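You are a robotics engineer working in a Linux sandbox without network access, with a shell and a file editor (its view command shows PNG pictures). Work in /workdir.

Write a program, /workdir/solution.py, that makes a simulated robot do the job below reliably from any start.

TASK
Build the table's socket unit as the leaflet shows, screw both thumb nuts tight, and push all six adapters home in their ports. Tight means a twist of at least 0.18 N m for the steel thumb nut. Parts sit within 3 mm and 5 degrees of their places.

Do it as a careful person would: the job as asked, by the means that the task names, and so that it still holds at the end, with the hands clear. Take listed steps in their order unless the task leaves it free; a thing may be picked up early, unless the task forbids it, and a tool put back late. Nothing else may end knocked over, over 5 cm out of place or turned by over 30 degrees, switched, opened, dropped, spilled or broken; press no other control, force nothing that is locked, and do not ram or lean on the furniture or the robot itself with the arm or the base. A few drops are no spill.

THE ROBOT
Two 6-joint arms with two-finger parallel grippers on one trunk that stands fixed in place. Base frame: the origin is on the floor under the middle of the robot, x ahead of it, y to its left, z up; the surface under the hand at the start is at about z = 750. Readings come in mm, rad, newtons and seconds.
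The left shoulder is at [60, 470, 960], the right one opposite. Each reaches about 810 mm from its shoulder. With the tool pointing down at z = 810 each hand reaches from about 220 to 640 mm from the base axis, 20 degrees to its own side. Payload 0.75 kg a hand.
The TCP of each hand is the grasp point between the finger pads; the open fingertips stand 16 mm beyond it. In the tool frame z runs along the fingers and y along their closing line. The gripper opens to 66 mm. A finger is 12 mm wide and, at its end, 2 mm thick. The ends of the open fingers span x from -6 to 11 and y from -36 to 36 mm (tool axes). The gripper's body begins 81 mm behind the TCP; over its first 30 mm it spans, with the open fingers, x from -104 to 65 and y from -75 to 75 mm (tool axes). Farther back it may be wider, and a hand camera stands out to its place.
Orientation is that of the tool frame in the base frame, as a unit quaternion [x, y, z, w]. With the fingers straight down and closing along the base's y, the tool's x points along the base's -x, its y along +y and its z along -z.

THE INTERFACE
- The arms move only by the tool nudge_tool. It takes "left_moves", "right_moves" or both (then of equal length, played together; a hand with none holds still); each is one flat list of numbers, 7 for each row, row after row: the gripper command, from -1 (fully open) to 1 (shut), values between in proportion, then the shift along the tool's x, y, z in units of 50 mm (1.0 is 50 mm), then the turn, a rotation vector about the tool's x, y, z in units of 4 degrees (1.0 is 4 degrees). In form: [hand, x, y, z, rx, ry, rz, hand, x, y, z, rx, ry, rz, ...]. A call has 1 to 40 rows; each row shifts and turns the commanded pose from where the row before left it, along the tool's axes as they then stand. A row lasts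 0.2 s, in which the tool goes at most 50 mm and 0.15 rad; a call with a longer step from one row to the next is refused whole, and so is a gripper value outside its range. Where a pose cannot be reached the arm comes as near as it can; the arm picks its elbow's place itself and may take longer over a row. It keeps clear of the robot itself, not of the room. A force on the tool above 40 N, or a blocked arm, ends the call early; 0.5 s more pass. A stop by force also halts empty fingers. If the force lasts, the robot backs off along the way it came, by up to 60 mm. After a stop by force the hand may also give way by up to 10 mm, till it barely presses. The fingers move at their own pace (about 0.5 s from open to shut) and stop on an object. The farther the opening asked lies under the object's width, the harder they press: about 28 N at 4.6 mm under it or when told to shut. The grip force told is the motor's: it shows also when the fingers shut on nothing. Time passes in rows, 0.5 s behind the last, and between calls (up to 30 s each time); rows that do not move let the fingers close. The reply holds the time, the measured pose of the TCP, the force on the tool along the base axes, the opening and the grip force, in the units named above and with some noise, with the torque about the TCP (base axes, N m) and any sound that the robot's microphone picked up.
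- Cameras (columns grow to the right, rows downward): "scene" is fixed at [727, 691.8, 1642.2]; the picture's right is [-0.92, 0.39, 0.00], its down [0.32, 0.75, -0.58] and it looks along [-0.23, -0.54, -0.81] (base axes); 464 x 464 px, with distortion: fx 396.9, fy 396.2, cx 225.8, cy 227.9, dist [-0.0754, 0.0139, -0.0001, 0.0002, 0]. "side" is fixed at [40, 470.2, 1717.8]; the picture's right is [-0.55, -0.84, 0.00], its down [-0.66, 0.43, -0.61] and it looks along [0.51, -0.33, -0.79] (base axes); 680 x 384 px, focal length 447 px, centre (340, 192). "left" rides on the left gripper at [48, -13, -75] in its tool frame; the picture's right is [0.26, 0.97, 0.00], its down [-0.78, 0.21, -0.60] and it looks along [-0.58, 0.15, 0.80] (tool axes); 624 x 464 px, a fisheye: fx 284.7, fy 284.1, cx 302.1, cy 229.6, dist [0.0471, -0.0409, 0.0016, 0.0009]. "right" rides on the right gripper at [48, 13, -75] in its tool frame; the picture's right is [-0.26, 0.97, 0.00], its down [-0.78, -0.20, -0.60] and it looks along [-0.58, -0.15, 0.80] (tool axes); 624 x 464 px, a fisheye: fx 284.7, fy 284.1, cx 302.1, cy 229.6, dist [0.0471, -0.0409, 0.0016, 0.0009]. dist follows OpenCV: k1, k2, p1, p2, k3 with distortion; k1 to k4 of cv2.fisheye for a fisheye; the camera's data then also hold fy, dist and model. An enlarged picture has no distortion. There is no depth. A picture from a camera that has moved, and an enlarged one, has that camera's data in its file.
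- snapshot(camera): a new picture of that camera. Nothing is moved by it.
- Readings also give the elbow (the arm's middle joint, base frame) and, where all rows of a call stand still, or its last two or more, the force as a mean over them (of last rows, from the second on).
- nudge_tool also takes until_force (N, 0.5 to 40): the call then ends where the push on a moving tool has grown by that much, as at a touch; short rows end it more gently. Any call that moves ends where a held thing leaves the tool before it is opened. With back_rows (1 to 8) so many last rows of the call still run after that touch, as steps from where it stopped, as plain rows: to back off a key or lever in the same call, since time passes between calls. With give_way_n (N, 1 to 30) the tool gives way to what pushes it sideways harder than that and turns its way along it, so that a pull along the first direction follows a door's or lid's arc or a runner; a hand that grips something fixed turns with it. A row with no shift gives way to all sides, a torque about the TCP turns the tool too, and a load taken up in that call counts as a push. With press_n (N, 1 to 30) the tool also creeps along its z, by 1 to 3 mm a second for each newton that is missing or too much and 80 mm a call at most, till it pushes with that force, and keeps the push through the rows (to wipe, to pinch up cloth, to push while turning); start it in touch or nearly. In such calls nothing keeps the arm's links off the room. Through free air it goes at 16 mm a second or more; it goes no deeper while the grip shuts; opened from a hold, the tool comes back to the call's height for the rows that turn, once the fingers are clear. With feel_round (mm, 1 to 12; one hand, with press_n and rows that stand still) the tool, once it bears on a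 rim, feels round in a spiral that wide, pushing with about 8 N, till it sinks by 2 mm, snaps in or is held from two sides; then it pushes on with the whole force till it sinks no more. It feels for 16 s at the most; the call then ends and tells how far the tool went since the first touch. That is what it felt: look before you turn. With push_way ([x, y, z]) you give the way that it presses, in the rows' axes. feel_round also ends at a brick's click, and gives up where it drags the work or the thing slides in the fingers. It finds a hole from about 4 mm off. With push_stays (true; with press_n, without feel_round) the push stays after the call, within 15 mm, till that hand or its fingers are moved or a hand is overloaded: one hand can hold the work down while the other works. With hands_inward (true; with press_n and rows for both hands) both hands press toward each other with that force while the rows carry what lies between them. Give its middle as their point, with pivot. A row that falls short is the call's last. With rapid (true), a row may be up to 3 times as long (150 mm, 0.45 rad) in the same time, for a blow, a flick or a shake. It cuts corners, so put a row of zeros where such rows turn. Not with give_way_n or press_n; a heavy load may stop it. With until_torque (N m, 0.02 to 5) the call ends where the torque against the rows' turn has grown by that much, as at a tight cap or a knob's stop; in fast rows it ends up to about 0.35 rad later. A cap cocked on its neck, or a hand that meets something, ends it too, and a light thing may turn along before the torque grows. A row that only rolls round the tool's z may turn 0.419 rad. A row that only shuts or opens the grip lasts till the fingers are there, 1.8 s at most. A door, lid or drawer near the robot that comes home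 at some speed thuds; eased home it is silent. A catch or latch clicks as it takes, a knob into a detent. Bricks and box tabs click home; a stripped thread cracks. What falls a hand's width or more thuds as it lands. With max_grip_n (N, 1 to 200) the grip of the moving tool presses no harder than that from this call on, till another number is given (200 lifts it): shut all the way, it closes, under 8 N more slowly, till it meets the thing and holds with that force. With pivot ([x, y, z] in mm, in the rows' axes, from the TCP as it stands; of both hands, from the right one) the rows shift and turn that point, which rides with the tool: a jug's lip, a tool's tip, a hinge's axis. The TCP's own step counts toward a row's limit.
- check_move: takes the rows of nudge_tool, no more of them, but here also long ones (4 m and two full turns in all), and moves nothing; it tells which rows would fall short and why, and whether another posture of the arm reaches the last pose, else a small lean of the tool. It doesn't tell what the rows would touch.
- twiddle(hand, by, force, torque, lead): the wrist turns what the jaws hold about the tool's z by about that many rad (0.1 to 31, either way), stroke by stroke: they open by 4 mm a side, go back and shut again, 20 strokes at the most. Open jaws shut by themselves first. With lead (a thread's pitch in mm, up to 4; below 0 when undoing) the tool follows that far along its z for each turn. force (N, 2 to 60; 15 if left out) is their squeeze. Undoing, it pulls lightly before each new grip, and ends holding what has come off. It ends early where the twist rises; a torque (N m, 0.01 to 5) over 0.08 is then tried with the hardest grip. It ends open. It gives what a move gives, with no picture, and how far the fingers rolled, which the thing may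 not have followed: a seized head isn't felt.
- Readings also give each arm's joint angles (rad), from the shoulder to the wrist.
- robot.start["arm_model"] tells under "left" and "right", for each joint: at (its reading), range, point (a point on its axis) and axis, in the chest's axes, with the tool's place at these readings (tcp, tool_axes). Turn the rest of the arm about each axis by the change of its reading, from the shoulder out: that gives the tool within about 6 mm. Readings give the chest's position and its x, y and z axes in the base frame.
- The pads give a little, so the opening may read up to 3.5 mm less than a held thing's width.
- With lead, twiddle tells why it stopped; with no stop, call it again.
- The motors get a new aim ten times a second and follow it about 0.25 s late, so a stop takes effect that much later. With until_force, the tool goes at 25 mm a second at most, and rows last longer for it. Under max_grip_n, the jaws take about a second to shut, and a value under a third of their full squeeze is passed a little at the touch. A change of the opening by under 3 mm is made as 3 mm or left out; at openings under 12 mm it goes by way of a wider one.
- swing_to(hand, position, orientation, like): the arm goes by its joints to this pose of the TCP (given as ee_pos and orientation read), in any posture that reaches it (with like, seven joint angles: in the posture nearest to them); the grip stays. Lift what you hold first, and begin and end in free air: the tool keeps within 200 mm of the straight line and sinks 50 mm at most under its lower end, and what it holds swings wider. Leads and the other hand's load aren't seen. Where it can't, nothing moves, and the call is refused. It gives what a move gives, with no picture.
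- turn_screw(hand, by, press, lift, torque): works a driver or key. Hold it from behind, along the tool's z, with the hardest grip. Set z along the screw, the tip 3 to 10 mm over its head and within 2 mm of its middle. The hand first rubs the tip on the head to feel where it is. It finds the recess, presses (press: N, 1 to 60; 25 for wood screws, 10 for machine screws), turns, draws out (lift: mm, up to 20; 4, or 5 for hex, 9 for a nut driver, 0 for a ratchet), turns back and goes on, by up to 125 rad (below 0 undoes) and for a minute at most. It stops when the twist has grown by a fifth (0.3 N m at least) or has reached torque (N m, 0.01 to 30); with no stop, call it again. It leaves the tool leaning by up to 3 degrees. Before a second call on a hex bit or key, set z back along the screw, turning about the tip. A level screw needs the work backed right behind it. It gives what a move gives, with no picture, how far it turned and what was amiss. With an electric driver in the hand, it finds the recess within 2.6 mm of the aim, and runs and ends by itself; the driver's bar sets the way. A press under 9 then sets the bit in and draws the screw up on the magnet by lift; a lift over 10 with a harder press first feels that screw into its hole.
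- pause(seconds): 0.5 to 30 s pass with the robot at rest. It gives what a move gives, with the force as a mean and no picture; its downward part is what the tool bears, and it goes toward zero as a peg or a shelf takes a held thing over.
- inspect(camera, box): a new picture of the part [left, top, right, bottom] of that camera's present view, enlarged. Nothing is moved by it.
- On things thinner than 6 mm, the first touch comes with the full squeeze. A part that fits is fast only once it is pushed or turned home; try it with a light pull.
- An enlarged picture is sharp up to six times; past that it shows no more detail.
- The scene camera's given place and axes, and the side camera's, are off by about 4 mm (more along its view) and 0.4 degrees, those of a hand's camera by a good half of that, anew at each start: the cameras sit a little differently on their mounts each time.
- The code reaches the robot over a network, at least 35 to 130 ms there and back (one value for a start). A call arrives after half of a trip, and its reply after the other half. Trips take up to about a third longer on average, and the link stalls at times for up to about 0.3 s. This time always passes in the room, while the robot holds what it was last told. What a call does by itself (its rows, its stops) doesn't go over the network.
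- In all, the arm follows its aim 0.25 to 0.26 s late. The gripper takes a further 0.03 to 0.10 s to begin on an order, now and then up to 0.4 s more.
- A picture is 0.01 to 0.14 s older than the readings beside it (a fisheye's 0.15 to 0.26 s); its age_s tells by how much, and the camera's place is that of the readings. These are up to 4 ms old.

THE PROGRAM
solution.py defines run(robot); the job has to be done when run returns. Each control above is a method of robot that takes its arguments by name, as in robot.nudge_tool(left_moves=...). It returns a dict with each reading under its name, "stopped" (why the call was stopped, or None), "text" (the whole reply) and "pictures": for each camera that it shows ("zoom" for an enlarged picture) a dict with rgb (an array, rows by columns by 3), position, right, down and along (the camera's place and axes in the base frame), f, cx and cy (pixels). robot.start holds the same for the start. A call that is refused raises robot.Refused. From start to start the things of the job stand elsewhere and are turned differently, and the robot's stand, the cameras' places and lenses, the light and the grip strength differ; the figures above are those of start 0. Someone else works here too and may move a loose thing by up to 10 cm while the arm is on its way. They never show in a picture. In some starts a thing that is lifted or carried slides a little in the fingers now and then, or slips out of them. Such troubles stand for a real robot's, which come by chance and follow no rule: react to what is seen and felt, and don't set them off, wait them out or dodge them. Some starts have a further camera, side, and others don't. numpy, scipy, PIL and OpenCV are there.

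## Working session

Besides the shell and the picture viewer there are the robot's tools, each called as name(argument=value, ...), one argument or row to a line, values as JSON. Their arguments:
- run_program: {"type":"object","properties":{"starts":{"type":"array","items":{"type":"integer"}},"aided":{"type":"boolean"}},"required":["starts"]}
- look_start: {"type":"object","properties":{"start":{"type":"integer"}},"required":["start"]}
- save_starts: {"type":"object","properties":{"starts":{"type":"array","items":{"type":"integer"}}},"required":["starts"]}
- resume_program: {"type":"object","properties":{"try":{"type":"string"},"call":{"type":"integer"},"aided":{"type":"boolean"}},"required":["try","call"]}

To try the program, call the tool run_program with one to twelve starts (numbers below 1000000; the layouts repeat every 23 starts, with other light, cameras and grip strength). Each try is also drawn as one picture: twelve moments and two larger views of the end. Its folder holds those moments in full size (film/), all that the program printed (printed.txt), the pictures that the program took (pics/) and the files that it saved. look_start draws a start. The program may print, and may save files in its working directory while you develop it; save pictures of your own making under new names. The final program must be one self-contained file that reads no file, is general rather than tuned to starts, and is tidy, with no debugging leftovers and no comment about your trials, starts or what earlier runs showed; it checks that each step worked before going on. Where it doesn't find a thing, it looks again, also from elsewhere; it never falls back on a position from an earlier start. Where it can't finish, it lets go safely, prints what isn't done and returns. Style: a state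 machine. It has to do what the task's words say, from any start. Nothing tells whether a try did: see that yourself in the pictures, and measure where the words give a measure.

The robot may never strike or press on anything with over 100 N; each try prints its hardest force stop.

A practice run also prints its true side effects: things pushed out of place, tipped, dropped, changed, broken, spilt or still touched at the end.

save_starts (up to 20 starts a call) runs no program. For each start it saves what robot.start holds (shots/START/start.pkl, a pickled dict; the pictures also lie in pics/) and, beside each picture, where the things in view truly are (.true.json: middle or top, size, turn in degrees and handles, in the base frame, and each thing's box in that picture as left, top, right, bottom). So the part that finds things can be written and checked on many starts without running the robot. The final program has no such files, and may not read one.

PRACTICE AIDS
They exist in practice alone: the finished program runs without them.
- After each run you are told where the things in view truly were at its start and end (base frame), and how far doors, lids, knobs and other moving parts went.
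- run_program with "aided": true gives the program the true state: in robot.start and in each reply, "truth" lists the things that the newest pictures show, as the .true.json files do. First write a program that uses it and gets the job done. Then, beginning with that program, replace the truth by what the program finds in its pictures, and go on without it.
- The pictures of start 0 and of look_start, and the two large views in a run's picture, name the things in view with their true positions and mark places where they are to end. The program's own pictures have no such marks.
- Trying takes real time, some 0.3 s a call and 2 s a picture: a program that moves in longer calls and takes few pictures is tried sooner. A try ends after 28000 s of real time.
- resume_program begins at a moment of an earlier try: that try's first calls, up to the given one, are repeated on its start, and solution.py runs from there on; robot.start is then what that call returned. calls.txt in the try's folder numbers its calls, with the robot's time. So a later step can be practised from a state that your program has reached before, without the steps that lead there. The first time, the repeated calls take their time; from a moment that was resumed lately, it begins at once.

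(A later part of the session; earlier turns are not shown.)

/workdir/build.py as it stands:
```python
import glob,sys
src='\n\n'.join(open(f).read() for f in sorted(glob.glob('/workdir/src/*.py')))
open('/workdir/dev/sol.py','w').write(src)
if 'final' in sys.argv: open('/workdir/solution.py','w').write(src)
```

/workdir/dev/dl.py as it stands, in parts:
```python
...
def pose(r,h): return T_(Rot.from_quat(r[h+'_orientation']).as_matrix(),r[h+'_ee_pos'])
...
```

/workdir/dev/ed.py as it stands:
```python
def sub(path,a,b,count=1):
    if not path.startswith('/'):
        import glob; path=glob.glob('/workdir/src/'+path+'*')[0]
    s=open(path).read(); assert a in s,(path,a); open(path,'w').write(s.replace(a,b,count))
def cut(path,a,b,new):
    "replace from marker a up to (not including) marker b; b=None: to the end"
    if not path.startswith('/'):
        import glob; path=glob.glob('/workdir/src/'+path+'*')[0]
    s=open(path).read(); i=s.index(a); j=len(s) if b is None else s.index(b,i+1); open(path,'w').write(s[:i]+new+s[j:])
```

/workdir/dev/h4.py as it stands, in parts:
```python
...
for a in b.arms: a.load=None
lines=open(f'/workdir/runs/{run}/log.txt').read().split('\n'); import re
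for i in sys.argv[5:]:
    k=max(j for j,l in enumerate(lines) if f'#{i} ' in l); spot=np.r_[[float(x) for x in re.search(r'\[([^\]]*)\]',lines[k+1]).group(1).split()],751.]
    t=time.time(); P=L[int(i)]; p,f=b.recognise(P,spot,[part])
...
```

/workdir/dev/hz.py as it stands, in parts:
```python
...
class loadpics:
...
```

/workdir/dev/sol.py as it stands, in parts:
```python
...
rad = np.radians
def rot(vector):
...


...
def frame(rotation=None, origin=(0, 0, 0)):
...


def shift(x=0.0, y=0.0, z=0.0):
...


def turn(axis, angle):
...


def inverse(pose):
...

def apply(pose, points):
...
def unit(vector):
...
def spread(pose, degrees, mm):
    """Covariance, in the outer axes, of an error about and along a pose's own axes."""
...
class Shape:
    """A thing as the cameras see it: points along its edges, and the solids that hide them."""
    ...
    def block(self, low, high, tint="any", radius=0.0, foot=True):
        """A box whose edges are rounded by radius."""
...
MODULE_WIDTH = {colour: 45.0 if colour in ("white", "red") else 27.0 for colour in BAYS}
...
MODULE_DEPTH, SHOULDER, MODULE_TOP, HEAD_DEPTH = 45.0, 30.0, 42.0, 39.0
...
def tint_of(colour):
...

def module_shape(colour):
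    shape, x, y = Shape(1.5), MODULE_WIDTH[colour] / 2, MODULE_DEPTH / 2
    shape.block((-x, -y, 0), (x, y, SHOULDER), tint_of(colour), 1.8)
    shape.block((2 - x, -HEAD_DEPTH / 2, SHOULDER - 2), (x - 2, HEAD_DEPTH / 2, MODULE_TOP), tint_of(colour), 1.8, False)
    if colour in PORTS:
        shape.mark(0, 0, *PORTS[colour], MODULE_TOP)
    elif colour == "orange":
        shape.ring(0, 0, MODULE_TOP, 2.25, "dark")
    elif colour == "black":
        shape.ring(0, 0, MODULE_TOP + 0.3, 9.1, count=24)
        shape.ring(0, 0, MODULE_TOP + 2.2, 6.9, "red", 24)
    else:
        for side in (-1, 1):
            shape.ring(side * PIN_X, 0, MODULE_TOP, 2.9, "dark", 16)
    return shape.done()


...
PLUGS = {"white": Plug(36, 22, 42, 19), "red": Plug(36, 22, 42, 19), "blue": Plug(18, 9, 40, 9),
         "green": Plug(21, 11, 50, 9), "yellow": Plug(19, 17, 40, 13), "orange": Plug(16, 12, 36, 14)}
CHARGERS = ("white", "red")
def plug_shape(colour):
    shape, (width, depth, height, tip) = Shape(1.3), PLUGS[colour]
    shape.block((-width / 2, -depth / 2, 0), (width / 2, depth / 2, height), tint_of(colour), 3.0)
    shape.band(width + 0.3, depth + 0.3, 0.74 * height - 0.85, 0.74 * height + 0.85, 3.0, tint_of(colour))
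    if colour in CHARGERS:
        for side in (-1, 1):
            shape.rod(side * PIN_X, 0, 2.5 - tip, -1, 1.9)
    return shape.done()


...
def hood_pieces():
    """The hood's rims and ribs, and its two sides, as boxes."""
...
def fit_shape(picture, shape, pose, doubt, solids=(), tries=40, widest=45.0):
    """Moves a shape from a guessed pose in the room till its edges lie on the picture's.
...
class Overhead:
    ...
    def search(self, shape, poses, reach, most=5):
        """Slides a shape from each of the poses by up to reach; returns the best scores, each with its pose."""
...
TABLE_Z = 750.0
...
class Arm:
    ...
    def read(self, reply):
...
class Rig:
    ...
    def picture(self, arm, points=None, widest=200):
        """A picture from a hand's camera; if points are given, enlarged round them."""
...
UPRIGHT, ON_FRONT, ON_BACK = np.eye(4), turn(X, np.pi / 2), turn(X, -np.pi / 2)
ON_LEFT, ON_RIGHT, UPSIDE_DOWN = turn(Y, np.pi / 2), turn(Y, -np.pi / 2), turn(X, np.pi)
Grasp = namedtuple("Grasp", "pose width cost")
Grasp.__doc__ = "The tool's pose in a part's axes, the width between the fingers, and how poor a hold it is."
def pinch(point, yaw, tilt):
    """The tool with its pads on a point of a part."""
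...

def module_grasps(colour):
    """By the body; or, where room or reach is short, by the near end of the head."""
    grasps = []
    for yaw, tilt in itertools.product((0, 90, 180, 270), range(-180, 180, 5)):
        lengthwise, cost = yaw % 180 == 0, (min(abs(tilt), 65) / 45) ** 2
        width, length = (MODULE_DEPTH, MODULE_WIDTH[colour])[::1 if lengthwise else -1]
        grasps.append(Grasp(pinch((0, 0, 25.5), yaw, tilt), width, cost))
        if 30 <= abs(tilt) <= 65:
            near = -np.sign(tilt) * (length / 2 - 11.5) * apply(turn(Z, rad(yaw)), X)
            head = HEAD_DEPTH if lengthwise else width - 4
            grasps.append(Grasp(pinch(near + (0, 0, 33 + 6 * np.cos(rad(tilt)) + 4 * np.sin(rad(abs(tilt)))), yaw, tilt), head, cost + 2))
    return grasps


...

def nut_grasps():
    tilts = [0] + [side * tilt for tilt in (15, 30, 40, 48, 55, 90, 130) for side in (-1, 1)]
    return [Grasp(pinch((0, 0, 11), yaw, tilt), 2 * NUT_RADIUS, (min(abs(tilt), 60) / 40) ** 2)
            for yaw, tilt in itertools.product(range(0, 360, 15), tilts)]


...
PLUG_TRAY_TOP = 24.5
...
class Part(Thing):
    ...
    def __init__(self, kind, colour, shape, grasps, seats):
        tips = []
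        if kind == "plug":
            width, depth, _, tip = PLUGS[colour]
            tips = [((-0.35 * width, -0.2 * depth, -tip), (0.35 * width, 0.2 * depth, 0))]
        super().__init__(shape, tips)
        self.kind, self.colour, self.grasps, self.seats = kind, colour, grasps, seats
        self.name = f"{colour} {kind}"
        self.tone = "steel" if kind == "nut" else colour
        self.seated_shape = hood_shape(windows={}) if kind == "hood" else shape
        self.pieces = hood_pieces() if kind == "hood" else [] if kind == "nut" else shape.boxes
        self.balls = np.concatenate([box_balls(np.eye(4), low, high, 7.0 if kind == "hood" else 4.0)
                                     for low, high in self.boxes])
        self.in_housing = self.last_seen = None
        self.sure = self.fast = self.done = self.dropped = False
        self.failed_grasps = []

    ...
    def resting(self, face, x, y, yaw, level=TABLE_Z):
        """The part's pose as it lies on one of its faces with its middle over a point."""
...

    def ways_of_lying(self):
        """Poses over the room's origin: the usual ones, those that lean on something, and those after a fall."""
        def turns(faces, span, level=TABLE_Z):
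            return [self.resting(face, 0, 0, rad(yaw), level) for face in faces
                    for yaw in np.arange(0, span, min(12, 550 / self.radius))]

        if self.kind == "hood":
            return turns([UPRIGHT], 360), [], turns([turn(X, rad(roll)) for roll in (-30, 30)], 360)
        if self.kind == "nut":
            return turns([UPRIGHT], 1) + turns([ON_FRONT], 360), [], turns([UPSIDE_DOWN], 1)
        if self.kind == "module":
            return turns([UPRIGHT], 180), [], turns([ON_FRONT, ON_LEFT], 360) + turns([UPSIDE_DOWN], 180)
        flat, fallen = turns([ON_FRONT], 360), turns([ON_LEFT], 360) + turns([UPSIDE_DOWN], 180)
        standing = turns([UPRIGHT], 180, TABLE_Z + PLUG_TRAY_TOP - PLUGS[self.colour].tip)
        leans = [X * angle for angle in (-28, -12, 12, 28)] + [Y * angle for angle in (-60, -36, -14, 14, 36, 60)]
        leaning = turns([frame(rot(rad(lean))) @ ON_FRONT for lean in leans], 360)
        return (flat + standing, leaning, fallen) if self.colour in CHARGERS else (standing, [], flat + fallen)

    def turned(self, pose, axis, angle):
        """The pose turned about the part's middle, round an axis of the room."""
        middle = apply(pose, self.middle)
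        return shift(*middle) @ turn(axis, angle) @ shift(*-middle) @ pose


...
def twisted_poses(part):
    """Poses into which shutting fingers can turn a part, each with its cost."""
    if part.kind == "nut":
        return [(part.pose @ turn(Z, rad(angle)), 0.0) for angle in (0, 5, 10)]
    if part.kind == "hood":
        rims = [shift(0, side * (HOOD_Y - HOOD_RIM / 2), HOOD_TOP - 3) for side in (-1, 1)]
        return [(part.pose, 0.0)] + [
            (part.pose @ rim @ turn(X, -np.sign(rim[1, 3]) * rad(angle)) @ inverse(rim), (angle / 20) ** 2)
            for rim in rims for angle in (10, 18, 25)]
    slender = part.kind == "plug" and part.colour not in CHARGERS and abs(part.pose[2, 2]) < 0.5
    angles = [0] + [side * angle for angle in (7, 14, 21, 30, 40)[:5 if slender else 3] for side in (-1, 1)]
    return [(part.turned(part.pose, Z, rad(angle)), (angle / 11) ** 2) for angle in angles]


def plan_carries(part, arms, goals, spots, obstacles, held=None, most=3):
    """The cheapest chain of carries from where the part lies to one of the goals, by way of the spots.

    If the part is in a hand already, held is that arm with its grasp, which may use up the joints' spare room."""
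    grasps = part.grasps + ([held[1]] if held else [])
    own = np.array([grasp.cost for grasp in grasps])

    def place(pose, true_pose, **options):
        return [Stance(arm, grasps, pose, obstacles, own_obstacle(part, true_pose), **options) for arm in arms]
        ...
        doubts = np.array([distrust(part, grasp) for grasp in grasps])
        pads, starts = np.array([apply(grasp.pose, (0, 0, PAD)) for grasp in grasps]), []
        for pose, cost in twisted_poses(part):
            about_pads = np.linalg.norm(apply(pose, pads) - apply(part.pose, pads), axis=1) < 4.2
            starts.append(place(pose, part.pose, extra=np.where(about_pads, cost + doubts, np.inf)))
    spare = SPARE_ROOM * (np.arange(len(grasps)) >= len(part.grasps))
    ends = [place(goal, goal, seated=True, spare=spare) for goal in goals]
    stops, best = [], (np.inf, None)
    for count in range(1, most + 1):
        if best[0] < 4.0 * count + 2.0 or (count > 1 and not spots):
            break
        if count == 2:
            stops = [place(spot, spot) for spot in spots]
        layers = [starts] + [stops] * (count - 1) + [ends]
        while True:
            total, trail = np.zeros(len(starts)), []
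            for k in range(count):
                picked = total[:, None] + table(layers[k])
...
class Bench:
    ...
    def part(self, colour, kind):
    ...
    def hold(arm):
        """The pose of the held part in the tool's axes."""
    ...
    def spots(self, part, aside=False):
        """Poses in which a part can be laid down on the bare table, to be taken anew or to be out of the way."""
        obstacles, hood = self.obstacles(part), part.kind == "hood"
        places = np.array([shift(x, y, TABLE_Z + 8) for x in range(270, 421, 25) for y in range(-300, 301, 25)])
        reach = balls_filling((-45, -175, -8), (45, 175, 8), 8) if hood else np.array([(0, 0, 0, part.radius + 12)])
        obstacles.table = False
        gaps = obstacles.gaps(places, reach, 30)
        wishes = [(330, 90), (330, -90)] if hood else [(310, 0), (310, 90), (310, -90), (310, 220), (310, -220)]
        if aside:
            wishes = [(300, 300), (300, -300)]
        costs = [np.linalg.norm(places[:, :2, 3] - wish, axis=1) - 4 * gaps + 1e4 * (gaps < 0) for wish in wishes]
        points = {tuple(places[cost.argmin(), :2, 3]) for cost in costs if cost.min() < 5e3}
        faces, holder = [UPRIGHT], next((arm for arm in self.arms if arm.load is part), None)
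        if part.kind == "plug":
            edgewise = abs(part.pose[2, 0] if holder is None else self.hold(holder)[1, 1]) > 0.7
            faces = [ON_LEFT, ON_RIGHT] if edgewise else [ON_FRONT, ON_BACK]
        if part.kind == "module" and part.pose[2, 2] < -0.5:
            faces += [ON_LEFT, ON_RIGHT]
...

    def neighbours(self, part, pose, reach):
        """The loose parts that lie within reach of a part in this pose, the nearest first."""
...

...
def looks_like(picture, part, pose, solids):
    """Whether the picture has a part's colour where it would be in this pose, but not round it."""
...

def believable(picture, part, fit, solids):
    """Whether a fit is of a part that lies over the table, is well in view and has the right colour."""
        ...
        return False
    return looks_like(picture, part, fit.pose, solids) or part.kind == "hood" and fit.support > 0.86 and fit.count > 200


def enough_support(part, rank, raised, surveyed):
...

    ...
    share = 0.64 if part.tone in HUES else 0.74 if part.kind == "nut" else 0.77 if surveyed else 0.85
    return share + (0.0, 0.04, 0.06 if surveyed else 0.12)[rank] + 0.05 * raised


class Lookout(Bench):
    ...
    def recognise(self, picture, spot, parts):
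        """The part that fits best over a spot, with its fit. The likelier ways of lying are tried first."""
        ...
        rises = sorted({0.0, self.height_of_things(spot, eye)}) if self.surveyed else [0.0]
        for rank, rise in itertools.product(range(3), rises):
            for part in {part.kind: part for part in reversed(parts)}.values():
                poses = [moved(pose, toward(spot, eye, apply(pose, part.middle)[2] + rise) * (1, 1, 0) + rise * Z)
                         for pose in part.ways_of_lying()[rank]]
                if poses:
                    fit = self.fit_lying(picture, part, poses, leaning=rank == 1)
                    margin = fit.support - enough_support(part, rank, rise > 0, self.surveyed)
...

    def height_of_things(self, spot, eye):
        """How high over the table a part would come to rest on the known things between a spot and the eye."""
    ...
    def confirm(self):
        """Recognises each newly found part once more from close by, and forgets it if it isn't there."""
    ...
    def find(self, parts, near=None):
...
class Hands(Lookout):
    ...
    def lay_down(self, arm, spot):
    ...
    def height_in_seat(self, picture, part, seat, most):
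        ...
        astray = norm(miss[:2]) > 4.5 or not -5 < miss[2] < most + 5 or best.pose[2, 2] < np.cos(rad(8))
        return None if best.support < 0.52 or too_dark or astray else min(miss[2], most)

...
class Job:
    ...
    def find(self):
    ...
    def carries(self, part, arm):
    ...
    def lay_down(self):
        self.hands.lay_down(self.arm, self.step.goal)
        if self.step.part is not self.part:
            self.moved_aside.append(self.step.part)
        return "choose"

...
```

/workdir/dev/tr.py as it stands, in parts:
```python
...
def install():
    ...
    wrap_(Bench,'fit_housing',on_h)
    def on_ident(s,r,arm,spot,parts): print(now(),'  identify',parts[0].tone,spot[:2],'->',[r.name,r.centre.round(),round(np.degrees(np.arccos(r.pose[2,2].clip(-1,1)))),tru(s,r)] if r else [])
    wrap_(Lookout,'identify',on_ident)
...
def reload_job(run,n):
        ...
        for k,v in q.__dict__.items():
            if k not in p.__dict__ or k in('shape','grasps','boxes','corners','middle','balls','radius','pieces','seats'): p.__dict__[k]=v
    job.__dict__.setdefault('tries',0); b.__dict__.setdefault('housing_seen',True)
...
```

View /workdir/v/m.png

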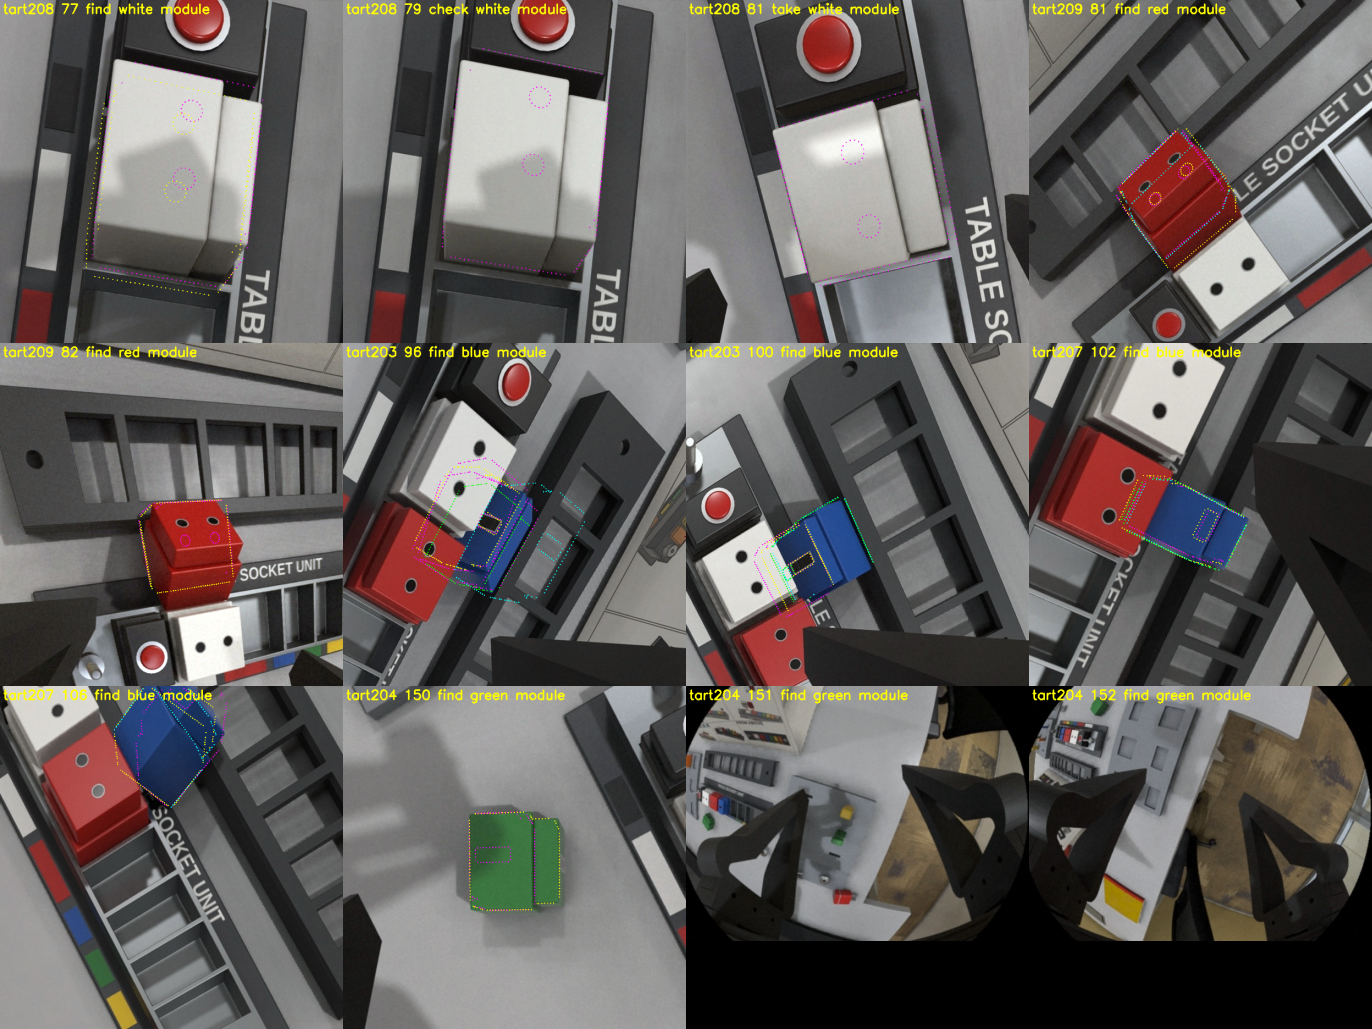

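```bash
cd /workdir && sed -n 95,257p src/30_vision.py
```

```text
    scale is in pixels a millimetre. A part's colour is also looked for behind the gleam on its edge."""
    step, deep = 0.5 if window < 6 else 1.0, np.clip(0.8 * scale, 2, 9)
    rim = round(deep / step)
    reach = step * np.arange(-np.ceil((window + 1) / step) - rim, np.ceil((window + 1) / step) + rim + 1)
    line = pixels[:, None] + reach[None, :, None] * normals[:, None]
    side = normals[:, None, ::-1] * (1.3, -1.3)
    profile = (picture.colours(line - side) + picture.colours(line) + picture.colours(line + side)) / 3

    def beside(values, offset):
        """The values that lie so many pixels outward from each candidate."""
        first = rim + round(offset / step)
        return values[:, first:first + len(reach) - 2 * rim]

    change = np.linalg.norm(beside(profile, 1) - beside(profile, -1), axis=2)
    contrast = change / (0.035 + 0.06 * beside(profile, 0).mean(2))
    strength = contrast ** 2 / (1 + contrast ** 2)
    hue, depth = hue_and_depth(profile)
    for index in np.unique(tints):
        rows, tint = tints == index, TINTS[index]
        if tint in HUES:
            like = likeness(hue[rows], depth[rows], tint)
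            inner = np.maximum(beside(like, -2), 0.7 * beside(like, -deep))
            outer = np.maximum(beside(like, 2), beside(like, deep))
            strength[rows] *= 0.02 + inner * np.where(creases[rows, None], 0.7 * outer, 1 - 0.65 * outer)
        elif tint != "any":
            rises = beside(profile[rows], 2).sum(2) > beside(profile[rows], -2).sum(2)
            strength[rows] *= np.where(creases[rows, None] | (rises == (tint == "dark")), 1, 0.1)
    left, mid, right = change[:, :-2], change[:, 1:-1], change[:, 2:]
    strength = np.where((mid > left) & (mid >= right), strength[:, 1:-1], 0)
    offsets = reach[rim + 1:-rim - 1] + 0.5 * step * (left - right) / np.minimum(left - 2 * mid + right, -1e-6)
    best = np.argsort(-strength, axis=1)[:, :count]
    return np.take_along_axis(offsets, best, 1), np.take_along_axis(strength, best, 1)


Fit = namedtuple("Fit", "pose doubt support count evidence")
Fit.__doc__ = """A fitted pose and its covariance, the share of the edges in view that were found,
their number, and the information that the picture alone gives."""
NO_FIT = Fit(None, None, 0.0, 0, None)
EDGE_NOISE = 1.5


def uncrowded(pixels, cell=5):
    """Picks one of the pixels in each small square of the picture."""
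    picked = np.zeros(len(pixels), bool)
    picked[np.unique(pixels // cell @ (1, 1000), return_index=True)[1]] = True
    return picked


def fit_shape(picture, shape, pose, doubt, solids=(), tries=40, widest=45.0):
    """Moves a shape from a guessed pose in the room till its edges lie on the picture's.

    doubt is the covariance of the guess against the camera; solids may hide parts of the shape."""
    to_camera = inverse(picture.pose)
    first = local = to_camera @ pose
    columns = np.linalg.cholesky(carried(to_camera, doubt) + np.diag([1e-12] * 3 + [1e-8] * 3))
    blockers = picture.blockers + [planes_in(to_camera, planes) for planes in solids]
    random = np.random.default_rng(0)
    z, window = np.zeros(6), None
    for stage in range(6):
        eye = inverse(local)[:3, 3]
        points, along, out, tints, creases = shape.seen_from(eye)
        spots = apply(local, points)
        pixels = picture.project(spots)
        keep = (spots[:, 2] > 5) & picture.inside(pixels)
        keep[keep] = uncrowded(pixels[keep])
        keep[keep] = ~hidden(eye, points[keep], shape.own_solids)
        keep[keep] = ~hidden(np.zeros(3), spots[keep], blockers)
        if keep.sum() < 8:
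            return Fit(pose, doubt, 0.0, 0, np.zeros((6, 6)))
        spots, pixels, tints, creases = spots[keep], pixels[keep], tints[keep], creases[keep]
        slope = np.stack([picture.project(spots + 0.01 * axis) - pixels for axis in (X, Y, Z)], -1) / 0.01
        way, outward = (np.einsum("nij,nj->ni", slope, v[keep] @ local[:3, :3].T) for v in (along, out))
        normals = unit(way[:, ::-1] * (1, -1))
        normals *= np.where((normals * outward).sum(1) < 0, -1, 1)[:, None]
        pull = np.einsum("ni,nij->nj", normals, slope)
        plain = np.c_[np.cross(spots, pull), pull]
        rows = plain @ columns
        if window is None:
            window = float(np.clip(2.2 * np.percentile(np.linalg.norm(rows, axis=1), 70), 3.0, widest))
        scale = picture.f / np.median(np.linalg.norm(spots, axis=1))
        offsets, strengths = edge_candidates(picture, pixels, normals, tints, creases, window, scale)
        starts = np.zeros((1, 6))
        if window > 5 and stage < 2:
            share = 1.0 if stage == 0 else window / (2.2 * np.percentile(np.linalg.norm(rows, axis=1), 70))
            starts = np.r_[starts, random.normal(size=(tries, 6)) * min(share, 1.0)]
        step, weights = settle_edges(rows, offsets, strengths, z, starts, window, np.clip(0.15 * scale, 0.8, 1.3))
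        z = z + step
        local = small_move(columns @ z) @ first
        if window <= 3.0 and stage > 0 and np.abs(rows @ step).max() < 1.0:
            break
        window = max(3.0, window / 2.5)
    information = (rows.T * weights) @ rows / EDGE_NOISE ** 2
    left = columns @ np.linalg.inv(information + np.eye(6)) @ columns.T
    back = adjoint(to_camera)
    evidence = back.T @ ((plain.T * weights) @ plain) @ back / EDGE_NOISE ** 2
    return Fit(picture.pose @ local, carried(picture.pose, left), float(weights.mean()), len(weights), evidence)


def settle_edges(rows, offsets, strengths, z, starts, window, finest):
    """From several starts, the step that lays most edge points on candidates, and each point's weight."""
    steps = starts.copy()
    products = (rows[:, :, None] * rows[:, None, :]).reshape(len(rows), 36)
    blur = max(window / 3.5, finest)
    last = max(window / 12, finest)
    while True:
        for _ in range(4):
            miss = offsets[None] - (steps @ rows.T)[:, :, None]
            near = strengths[None] * np.exp(-0.5 * np.minimum((miss / blur) ** 2, 30))
            total = near.sum(2)
            weights = total / (total + 0.15)
            mean_miss = (near * miss).sum(2) / (total + 1e-9)
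            variance = max(EDGE_NOISE, 1.5 * blur) ** 2
            normal = (weights @ products).reshape(-1, 6, 6) / variance + np.eye(6)
            pull = (weights * mean_miss) @ rows / variance - (z + steps)
            steps = steps + np.linalg.solve(normal, pull[:, :, None])[:, :, 0]
        scores = np.log1p(np.minimum(total, 1) / 0.3).sum(1) - 1.0 * ((z + steps) ** 2).sum(1)
        order = np.argsort(-scores)
        if blur <= last:
            return steps[order[0]], np.minimum(weights[order[0]] * 1.15, 1)
        steps = steps[order[:max(3, len(order) // 3)]]
        blur = max(blur / 1.8, last)


def colour_blobs(picture, colour, least=6):
    """Patches of one of the parts' colours: (middle pixel, area, pixels) for each."""
    if not hasattr(picture, "hues"):
        picture.hues = hue_and_depth(picture.rgb)
    mask = (likeness(*picture.hues, colour) > 0.6).astype(np.uint8)
    count, labels, stats, middles = cv2.connectedComponentsWithStats(mask, connectivity=4)
    blobs = []
    for k in range(1, count):
        left, top, width, height, area = stats[k]
        if area >= least:
            rows, cols = np.nonzero(labels[top:top + height, left:left + width] == k)
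            blobs.append((middles[k], area, np.c_[cols + left, rows + top]))
    return blobs


def label_rows(picture, table_z):
    """Guesses of the housing's pose from rows of coloured patches that are spaced like its labels."""
    patches = {}
    for colour in HUES:
        spots = [picture.on_level(middle, table_z + LABEL_Z) for middle, _, _ in colour_blobs(picture, colour)]
        patches[colour] = np.array([s[:2] for s in spots if 250 < s[0] < 850 and abs(s[1]) < 500]).reshape(-1, 2)
    guesses = []
    for one, two in itertools.combinations(sorted(HUES, key=BAYS.get), 2):
        for a, b in itertools.product(patches[one], patches[two]):
            way = (b - a) / (BAYS[two] - BAYS[one])
            if not 0.75 < norm(way) < 1.3:
                continue
            misses = [np.linalg.norm(spots - (a + way * (BAYS[colour] - BAYS[one])), axis=1).min(initial=99)
                      for colour, spots in patches.items()]
            score = sum(max(0.0, 1 - miss / 9) for miss in misses)
            if score > 2.3:
                origin = (a + b) / 2 - unit(way) * (BAYS[one] + BAYS[two]) / 2
                pose = shift(*origin, table_z) @ turn(Z, heading(way)) @ shift(y=-LABEL_Y)
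                guesses.append((score, pose))
    kept = []
    for _, pose in sorted(guesses, key=lambda guess: -guess[0]):
        if all(norm(pose[:2, 3] - other[:2, 3]) > 15 for other in kept):
            kept.append(pose)
    return kept[:3]
```

```bash
cd /workdir/dev && cat > e50.py <<'E'
from ed import *
sub('20','''def module_shape(colour):
    shape, x, y = Shape(1.5), MODULE_WIDTH[colour] / 2, MODULE_DEPTH / 2
    shape.block((-x, -y, 0), (x, y, SHOULDER), tint_of(colour), 1.8)
    shape.block((2 - x, -HEAD_DEPTH / 2, SHOULDER - 2), (x - 2, HEAD_DEPTH / 2, MODULE_TOP), tint_of(colour), 1.8, False)
''','''def module_shape(colour, body=True):
    """Without its body, only the port or the button on its top."""
    shape, x, y = Shape(1.5), MODULE_WIDTH[colour] / 2, MODULE_DEPTH / 2
    if body:
        shape.block((-x, -y, 0), (x, y, SHOULDER), tint_of(colour), 1.8)
        shape.block((2 - x, -HEAD_DEPTH / 2, SHOULDER - 2), (x - 2, HEAD_DEPTH / 2, MODULE_TOP), tint_of(colour), 1.8, False)
''')
sub('55','''def module_grasps(colour):
    """By the body; or, where room or reach is short, by the near end of the head."""
    grasps = []
''','''def endwise_grasps(height, faces, beyond, step):
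    """By the top and the foot, for a part that lies on one of these faces. beyond is the pads' height over its middle."""
    return [Grasp(shift(z=height / 2) @ inverse(face) @ pinch((0, 0, beyond), yaw, tilt), height, 3 + (tilt / 45) ** 2)
            for face, yaw, tilt in itertools.product(faces, (0, 180), range(-50, 51, step))]


def module_grasps(colour):
    """By the body; or, where room or reach is short, by the near end of the head."""
    grasps = endwise_grasps(MODULE_TOP, (ON_FRONT, ON_BACK), 8.0, 10)
    grasps += endwise_grasps(MODULE_TOP, (ON_LEFT, ON_RIGHT), MODULE_WIDTH[colour] / 2 - 12, 10)
''')
cut('55','''    if colour in CHARGERS:
        for face, yaw''','''

def nut_grasps''','''    return grasps + endwise_grasps(height, (ON_FRONT, ON_BACK) * (colour in CHARGERS), 7.5, 5)
''')
sub('55','(15, 30, 40, 48, 55, 90, 130)','(15, 30, 40, 48, 55, 90, 125, 135, 145)')
cut('55','    def ways_of_lying','    def turned','''    def ways_of_lying(self, rank):
        """Poses over the room's origin: the usual ones, those that lean, those after a fall, or the wedged ones."""
        def turns(faces, span, level=TABLE_Z):
            return [self.resting(face, 0, 0, rad(yaw), level) for face in faces
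                    for yaw in np.arange(0, span, min(12, 550 / self.radius))]

        def tilted(axis, angles):
            return turns([turn(axis, rad(angle)) for angle in angles], 360)

        if rank == WEDGED and self.kind != "hood":
            return [pose for axis in (X, Y)[:1 if self.kind == "nut" else 2] for pose in tilted(axis, (22, 45, 68, 112, 140))]
        if self.kind == "hood":
            return turns([UPRIGHT], 360) if rank == USUAL else tilted(X, (-30, 30) * (rank == FALLEN))
        if self.kind == "nut":
            return {USUAL: turns([UPRIGHT], 1) + turns([ON_FRONT], 360), FALLEN: turns([UPSIDE_DOWN], 1)}.get(rank, [])
        flat, others = turns([ON_FRONT], 360), turns([ON_LEFT], 360) + turns([UPSIDE_DOWN], 180)
        if self.kind == "module":
            return {USUAL: turns([UPRIGHT], 180), FALLEN: flat + others}.get(rank, [])
        standing = turns([UPRIGHT], 180, TABLE_Z + PLUG_TRAY_TOP - PLUGS[self.colour].tip)
        if self.colour not in CHARGERS:
            return {USUAL: standing, FALLEN: flat + others}.get(rank, [])
        leans = [X * angle for angle in (-28, -12, 12, 28)] + [Y * angle for angle in (-60, -36, -14, 14, 36, 60)]
        if rank == LEANING:
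            return turns([frame(rot(rad(lean))) @ ON_FRONT for lean in leans], 360)
        return flat + standing if rank == USUAL else others

    def faces_to_lie_on(self, hold):
        """The faces on which the part can be laid down between two carries; hold is its pose in a hand, if it is in one."""
        up = self.pose[2, :3]
        if self.kind == "plug":
            return [ON_LEFT, ON_RIGHT] if abs(up[0] if hold is None else hold[1, 1]) > 0.7 else [ON_FRONT, ON_BACK]
        if self.kind == "hood" or up[2] > 0.6:
            return [UPRIGHT]
        if self.kind == "nut":
            return [UPRIGHT, ON_FRONT]
        if up[2] < -0.8:
            return [UPRIGHT, ON_LEFT, ON_RIGHT]
        return [UPRIGHT, max((ON_FRONT, ON_BACK, ON_LEFT, ON_RIGHT), key=lambda face: face[2, :3] @ up)]

''')
sub('55','''Grasp = namedtuple(''','''USUAL, LEANING, FALLEN, WEDGED = range(4)
Grasp = namedtuple(''')
sub('55','''        self.pieces = hood_pieces()''','''        self.port_shape = module_shape(colour, body=False) if kind == "module" else None
        self.pieces = hood_pieces()''')
cut('70','        faces, holder = [UPRIGHT]','    def neighbours','''        faces = part.faces_to_lie_on(next((self.hold(arm) for arm in self.arms if arm.load is part), None))
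        yaws = (-90, 90) if hood else range(0, 360, 30)
        return [part.resting(face, x, y, rad(yaw)) for face in faces for x, y in sorted(points)
                for yaw in ((0,) if part.kind == "nut" and face is UPRIGHT else yaws)]

''')
sub('60','for angle in (0, 5, 10)]','for angle in (range(0, 360, 15) if part.pose[2, 2] < -0.7 else (0, 5, 10))]')
sub('60','held=None, most=3):','held=None):')
sub('60','''    for count in range(1, most + 1):
        if best[0] < 4.0 * count + 2.0 or (count > 1 and not spots):''','''    for count, good_enough in enumerate((0.0, 10.0, 14.0, 40.0), 1):
        if best[0] < good_enough or (count > 1 and not spots):''')
sub('75','share + (0.0, 0.04, 0.06 if surveyed else 0.12)[rank]','share + (0.0, 0.04, 0.06 if surveyed else 0.12, 0.12)[rank]')
sub('75','''        for rank, rise in itertools.product(range(3), rises):''','''        for rank, rise in itertools.product((USUAL, LEANING, FALLEN, WEDGED)[:3 + self.surveyed], rises):''')
sub('75','part.ways_of_lying()[rank]]','part.ways_of_lying(rank)]')
sub('75','leaning=rank == 1)','leaning=rank in (LEANING, WEDGED))')
E
python3 e50.py && cd .. && python3 build.py && cd dev && sed -i "s/'pieces','seats')/'pieces','seats','port_shape')/" tr.py && cat > m1.py <<'E'
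"port support in module check pictures"
from tr import *
import glob,re
for run in sorted(glob.glob('/workdir/runs/'+sys.argv[1]+'*')):
    run=os.path.basename(run); L=loadpics(run); out=[]
    for i,P in enumerate(L):
        tag=P.tag.split()
        if len(tag)==3 and tag[2]=='module' and tag[0] in sys.argv[2:]:
            F=[p for n,p in getattr(P,'fits',[]) if n==tag[1]+' module']
            if F and F[-1][2,2]>.9:
                f=fit_shape(P,module_shape(tag[1],False),F[-1],spread(F[-1]@shift(z=42),.5,1.5)); out.append(f'{i}{tag[1][:2]}:{f.support:.2f}/{f.count}' if f.support<.8 else '.')
    print(run,*out,flush=True)
E
python3 m1.py 038 check take; python3 m1.py 039_start208 check find take
```

```text
038_start117
038_start118
038_start119
038_start120
038_start121
038_start123
038_start124
038_start125
038_start126
038_start127
038_start128
038_start129
039_start208
```

```bash
cd /workdir/dev && cat hz.py | head -80; python3 -c "
from tr import *
L=loadpics('038_start117'); print([(p.tag,[n for n,_ in getattr(p,'fits',[])]) for p in L[60:75]])"
```

```text
"""dev harness: logs calls, keeps truth, checkpoints"""
import sys,pickle,time,os,glob; sys.path.insert(0,'/workdir'); sys.path.insert(0,'/workdir/dev')
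from sol import *
import sol
np.set_printoptions(suppress=True,linewidth=170,precision=2)
def fp(T): return f"{T[:3,3].round(1)} r{np.degrees(rotvec(T)).round(2)}"
class Spy:
    def __init__(s,robot,n=0):
        s._r=robot; s.start=robot.start; s.Refused=robot.Refused; s.n=n; s.log=[]; s.truth={}; s.last=robot.start; s._note(robot.start)
    def _note(s,r):
        t=r.get('truth')
        if t:
            s.raw=t
            th=t['things'] if isinstance(t,dict) and 'things' in t else t
            if isinstance(th,dict): th=[x for v in th.values() for x in (v['things'] if isinstance(v,dict) else v)]
            s.things=th
    def __getattr__(s,name):
        if name.startswith('_') or name in('raw','things'): raise AttributeError(name)
        def f(**kw):
            s.n+=1; r=getattr(s._r,name)(**kw); s.last=r; s._note(r)
            s.log.append((s.n,name,kw,{k:v for k,v in r.items() if k!='pictures'})); return r
        return f
    def __getstate__(s): return {'n':s.n}
    def __setstate__(s,d): s.__dict__.update(d)
def checkpoint(spy,obj,tag=''):
    os.makedirs('ck',exist_ok=True); pickle.dump(obj,open(f'ck/{spy.n:04d}.pkl','wb')); print(f'[ck {spy.n} t={spy.last.get("time_s")} {tag}]')
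def restore(robot,run,n):
    obj=pickle.load(open(f'/workdir/runs/{run}/ck/{n:04d}.pkl','rb')); return obj,Spy(robot,n)
def travel(rig,arm,goal,obst,balls=None,rest=1):
    q=arm.joints_for(goal) if goal.shape==(4,4) else goal
    if not arm.aim_known: rig.sync(arm)
    st=route(arm,arm.joints,q,obst,hand_balls(arm.opening) if balls is None else balls)
    rig.follow(arm,[x for a,b in zip(st,st[1:]) for x in rig.sweep(arm,a,b)],rest)
def view(arm,target,dist,yaw,tilt,up=0.12):
    R=hand_pointing(rad(yaw),rad(tilt))@arm.mount; way=unit(R[:3,2]-up*R[:3,1])
    return frame(R[:3,:3],np.asarray(target)-dist*way)@inverse(arm.mount)
def zoombox(cx,cy,half): return [cx-half,cy-half,cx+half,cy+half]
import traceback,contextlib
HS=housing_shape()
def logged(fn):
    def run(robot):
        with open('log.txt','w',buffering=1) as f, contextlib.redirect_stdout(f):
            t=time.time(); G.clear()
            try: fn(robot)
            except Exception: traceback.print_exc(file=f); G['crash']=1
            finally:
                if 'spy' in G: pickle.dump(G['spy'].log,open('log.pkl','wb'))
                if 'pics' in G: pickle.dump(G['pics'],open('pics.pkl','wb'))
                print('real %.0f s'%(time.time()-t))
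        if 'crash' in G: print('CRASH')
    return run
G={}
def keep(P,tag=''):
    "store a picture compactly"
    import copy; Q=copy.copy(P); Q.rgb=np.clip(P.rgb*P.table_colour,0,255).round().astype(np.uint8); Q.tag=tag; Q.__dict__.pop('hues',None); Q.arm=copy.copy(getattr(P,'arm',None)); Q.arm.camera=None; G.setdefault('pics',[]).append(Q)
class loadpics:
    def __init__(s,run):
        s.L=pickle.load(open(glob.glob(f'/workdir/runs/{run}*/pics.pkl')[0],'rb')); s.SH={p.name:p.shape for p in all_parts()}; s.SH['housing']=housing_shape()
    def __len__(s): return len(s.L)
    def __getitem__(s,i):
        import copy; Q=copy.copy(s.L[i])
        if Q.rgb.ndim<3: Q.rgb=cv2.imdecode(Q.rgb,1)
        Q.fits=[(s.SH.get(a,a) if isinstance(a,str) else a,b) for a,b in getattr(Q,'fits',[])]
        Q.raw=Q.rgb; Q.rgb=Q.rgb.astype(np.float32)/Q.table_colour
        return Q
def sight(rig,arm,box,tag=''):
    P=rig.picture(arm,box); C=rig.calibration
    f=fit_shape(P,HS,C.housing,P.housing_doubt)
    pre=inverse(C.housing)@f.pose
    if f.support>0.7 and f.count>60: C.add(P,f)

    return P
BLIND=Obstacles([(np.eye(4),(340,-600,750),(900,600,830)),(np.eye(4),(660,-330,750),(900,330,1100))])
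PARK=np.array([0.2,-0.3,1.75,0,1.5,0.3])
def calibrate(rig,n=5):
    C=rig.calibration; ob=BLIND
    for a in rig.arms: rig.sync(a)
    travel(rig,rig.right,PARK,ob)
    for a in rig.arms:
        s=a.sideTraceback (most recent call last):
  File "<string>", line 3, in <module>
    L=loadpics('038_start117'); print([(p.tag,[n for n,_ in getattr(p,'fits',[])]) for p in L[60:75]])
                                                                                            ~^^^^^^^
  File "/workdir/dev/hz.py", line 62, in __getitem__
    if Q.rgb.ndim<3: Q.rgb=cv2.imdecode(Q.rgb,1)
       ^^^^^
AttributeError: 'list' object has no attribute 'rgb'
```

```bash
cd /workdir/dev && sed -i "s/F=\[p for n,p in getattr(P,'fits',\[\]) if/F=[p for n,p in getattr(L.L[i],'fits',[]) if/" m1.py && python3 m1.py 038 check take; python3 m1.py 039_start208 check find take
```

```text
038_start117 60bl:0.77/38 61bl:0.80/33 72bl:0.80/39 . . . . . . . . . . . . . . . . . . . .
038_start118 . . . . . . . . . . . . . . . . . . . . . . . . .
038_start119 . . . . . . . . . . . . . . . . . . . . . . . . . . . . . . . . .
038_start120 . . . . . . . . . . . . . . . . . . . . . . . . . . .
038_start121 66bl:0.79/35 67bl:0.67/37 74bl:0.78/37 . . . . . . . . . . . . . . . . . . . . . .
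038_start123 . . . . . . . . . . . . . . . . . . . . . . .
038_start124 . . . . . . . . . . . . . . . . . . . . . . . . 111ye:0.54/30 112ye:0.53/30 . . . . . . . .
038_start125 . . . . . . . . . . . . . . . . . . . . . . . . .
038_start126 . . . . . . . . . . . . . . . . . . . . . . . . . . .
038_start127 . . . . . . . . . . . . . . . . . . . . .
038_start128 . . . . . . . . . . . . . . . . . . . . . . . . .
038_start129 . . . . . . . . . . . . . . . . . . . . . . . . . . .
039_start208 . . . . . . . . . . 77wh:0.10/32 79wh:0.17/32 80wh:0.14/32 81wh:0.15/32 82wh:0.25/32 84wh:0.14/32 85wh:0.12/32 86wh:0.13/32 94wh:0.23/32 95wh:0.29/31 96wh:0.33/32 109wh:0.24/32 110wh:0.19/32 111wh:0.33/32 125wh:0.27/32 126wh:0.20/32 127wh:0.33/32 129wh:0.24/32 130wh:0.21/31 131wh:0.41/32 133wh:0.24/32 134wh:0.16/31 135wh:0.37/32 148wh:0.24/32 149wh:0.19/30 150wh:0.36/32 152wh:0.17/32 153wh:0.11/32 154wh:0.34/32 155wh:0.26/27 170wh:0.15/32 171wh:0.13/31 172wh:0.17/32 174wh:0.18/32 175wh:0.15/30 176wh:0.29/32 178wh:0.22/32 179wh:0.16/30 180wh:0.33/32 190wh:0.23/32 191wh:0.24/30 192wh:0.28/32 205wh:0.22/32 206wh:0.29/32 207wh:0.34/32 . 221re:0.76/31 . . . . . . . . . . . . . . . . . . . . . . . . . . . .
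```

```bash
cd /workdir/dev && cat > e51.py <<'E'
from ed import *
sub('75','''def believable(picture, part, fit, solids):''','''def lacks_port(picture, part, pose, solids):
    """Whether a fallen module shows no port where it should in this pose. Its outline is much the same on any face."""
    if part.kind != "module" or not part.dropped or pose[:3, 2] @ unit(picture.pose[:3, 3] - pose[:3, 3]) < 0.6:
        return False
    fit = fit_shape(picture, part.port_shape, pose, spread(pose @ shift(z=MODULE_TOP), 0.5, 1.5), solids)
    return fit.count > 12 and fit.support < 0.42


def believable(picture, part, fit, solids):''')
sub('75','''    return looks_like(picture, part, fit.pose, solids) or part.kind == "hood" and''','''    if lacks_port(picture, part, fit.pose, solids):
        return False
    return looks_like(picture, part, fit.pose, solids) or part.kind == "hood" and''')
sub('80','''        return None if best.support < 0.52 or too_dark or astray else min(miss[2], most)''','''        if best.support < 0.52 or too_dark or astray or lacks_port(picture, part, best.pose, solids):
            return None
        return min(miss[2], most)''')
sub('90','''        self.hands.lay_down(self.arm, self.step.goal)
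        if self.step.part is not self.part:
            self.moved_aside.append(self.step.part)
''','''        """A part that wouldn't go in is recognised anew once it lies."""
        self.hands.lay_down(self.arm, self.step.goal)
        if self.step.part is not self.part:
            self.moved_aside.append(self.step.part)
        elif self.tries:
            self.part.sure, self.part.last_seen = False, self.part.centre
            self.hands.confirm()
''')
E
python3 e51.py && cd .. && python3 build.py && cd dev && cat > h5.py <<'E'
"offline recognise of all identify pictures after a call: h5.py run ck colour kind [most]"
from tr import *
import time,re
run=sys.argv[1]; L=loadpics(run); job=reload_job(run,int(sys.argv[2])); b=job.hands; part=b.part(sys.argv[3],sys.argv[4]); part.pose=None; part.dropped=True
for a in b.arms: a.load=None
lines=open(f'/workdir/runs/{run}/log.txt').read().split('\n'); k0=min(j for j,l in enumerate(lines) if f'[{sys.argv[2]}] FIND' in l); n=0
for k in range(k0,len(lines)):
    if 'identify '+part.tone in lines[k]:
        i=int(re.search(r'#(\d+)',lines[k-1]).group(1)); spot=np.r_[[float(x) for x in re.search(r'\[([^\]]*)\]',lines[k]).group(1).split()],751.]
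        t=time.time(); P=L[i]; p,f=b.recognise(P,spot,[part]); pl=''
        if p:
            p.pose=f.pose; job.part=p; st=job.carries(p,None); pl=st and len(st); p.pose=None
        print(i,spot[:2].round(),b.height_of_things(spot,P.pose[:3,3]),p and (round(f.support,2),f.count,apply(f.pose,p.middle).round().tolist(),float(np.degrees(np.arccos(f.pose[2,2])).round())),'plan',pl,'%.1fs'%(time.time()-t),lines[k-1][lines[k-1].find('TRUE'):],flush=True); n+=1
        if n>=(int(sys.argv[5]) if sys.argv[5:] else 6): break
E
(python3 h5.py 039_start209 167 red module; python3 h5.py 039_start203 240 blue module) > /tmp/a.txt & (python3 h5.py 039_start207 230 blue module; python3 h5.py 039_start204 419 orange module 3;  python3 h5.py 039_start201 263 green module 4;python3 h5.py 039_start200 273 green module 4) > /tmp/b.txt; wait; cat /tmp/a.txt /tmp/b.txt
```

```text
79 [566. 179.] 0.0 (0.9, 149, [568.0, 167.0, 782.0], 44.0) plan 1 1.2s TRUE mains module [567.0, 169.0, 780.0] y-90.0 t43
81 [572. 164.] 0.0 (0.91, 131, [567.0, 167.0, 781.0], 43.0) plan 1 1.2s TRUE mains module [567.0, 169.0, 780.0] y-90.0 t43
82 [571. 150.] 0.0 (0.8, 128, [567.0, 168.0, 780.0], 44.0) plan 1 1.3s TRUE mains module [567.0, 169.0, 780.0] y-90.0 t43
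84 [571. 190.] 0.0 (0.93, 122, [568.0, 163.0, 782.0], 43.0) plan 1 1.2s TRUE mains module [567.0, 169.0, 780.0] y-90.0 t43
86 [587. 183.] 20.0 (0.94, 107, [567.0, 165.0, 783.0], 44.0) plan 1 1.5s TRUE mains module [567.0, 169.0, 780.0] y-90.0 t43
88 [583. 190.] 16.0 (0.94, 99, [566.0, 164.0, 782.0], 44.0) plan 1 1.4s TRUE mains module [567.0, 169.0, 780.0] y-90.0 t43
96 [581.  73.] 52.0 (0.78, 91, [561.0, 65.0, 778.0], 45.0) plan 2 4.2s TRUE mains module [515.0, 71.0, 779.0] y90.0 t0
98 [562.  77.] 0.0 (0.88, 120, [561.0, 63.0, 777.0], 47.0) plan 1 3.1s TRUE data module [561.0, 61.0, 773.0] y180.0 t47
100 [572.  66.] 0.0 (0.89, 98, [562.0, 65.0, 776.0], 50.0) plan 1 1.2s TRUE data module [561.0, 61.0, 773.0] y180.0 t47
101 [564.  55.] 0.0 None plan  0.9s TRUE data module [561.0, 61.0, 773.0] y180.0 t47
103 [564.  82.] 0.0 (0.91, 116, [560.0, 63.0, 778.0], 47.0) plan 1 3.6s TRUE data module [561.0, 61.0, 773.0] y180.0 t47
105 [573.  73.] 0.0 (0.77, 109, [560.0, 64.0, 777.0], 51.0) plan None 5.6s TRUE data module [561.0, 61.0, 773.0] y180.0 t47
102 [575.  87.] 12.0 (0.81, 58, [555.0, 84.0, 778.0], 138.0) plan 2 6.0s TRUE data module [563.0, 77.0, 785.0] y-90.0 t58
104 [571.  99.] 12.0 (0.83, 65, [560.0, 84.0, 775.0], 60.0) plan 2 3.4s TRUE data module [563.0, 77.0, 785.0] y-90.0 t58
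106 [564.  95.] 0.0 (0.8, 62, [560.0, 83.0, 777.0], 62.0) plan 2 2.4s TRUE data module [563.0, 77.0, 785.0] y-90.0 t58
107 [571.  92.] 8.0 None plan  1.7s TRUE data module [563.0, 77.0, 785.0] y-90.0 t58
109 [594.  78.] 20.0 (0.66, 68, [561.0, 78.0, 777.0], 13.0) plan 1 2.6s TRUE data module [563.0, 77.0, 785.0] y-90.0 t58
110 [566.  72.] 0.0 (0.86, 77, [560.0, 79.0, 777.0], 58.0) plan 2 2.2s TRUE data module [563.0, 77.0, 785.0] y-90.0 t58
171 [504. 144.] 0.0 (0.72, 112, [504.0, 136.0, 765.0], 4.0) plan 2 1.3s TRUE audio module [500.0, 147.0, 769.0] y-89.0 t72
173 [498. 151.] 0.0 (0.68, 116, [507.0, 138.0, 778.0], 7.0) plan 2 1.3s TRUE audio module [500.0, 147.0, 769.0] y-89.0 t72
175 [494. 135.] 0.0 (0.92, 120, [504.0, 146.0, 771.0], 73.0) plan 2 1.2s TRUE audio module [500.0, 147.0, 769.0] y-89.0 t72
115 [448. -87.] 0.0 (0.83, 89, [446.0, -88.0, 765.0], 105.0) plan 2 5.4s TRUE video module [449.0, -97.0, 766.0] y-180.0 t91
117 [442. -94.] 0.0 None plan  0.9s TRUE video module [449.0, -97.0, 766.0] y-180.0 t91
119 [443. -82.] 0.0 (0.72, 83, [447.0, -90.0, 765.0], 90.0) plan 1 1.5s TRUE video module [449.0, -97.0, 766.0] y-180.0 t91
123 [442. -67.] 0.0 (0.83, 111, [451.0, -96.0, 772.0], 91.0) plan 1 1.2s TRUE video module [449.0, -97.0, 766.0] y-180.0 t91
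109 [412. -17.] 0.0 (0.86, 126, [413.0, -10.0, 766.0], 90.0) plan 2 2.9s TRUE video module [408.0, -11.0, 763.0] y-41.0 t90
110 [412.  -1.] 0.0 (0.71, 106, [413.0, -12.0, 766.0], 89.0) plan 2 3.0s TRUE video module [408.0, -11.0, 763.0] y-41.0 t90
112 [421.  -5.] 0.0 None plan  0.8s TRUE video module [408.0, -11.0, 763.0] y-41.0 t90
113 [421.  -5.] 0.0 None plan  0.8s TRUE video module [408.0, -11.0, 763.0] y-41.0 t90
```

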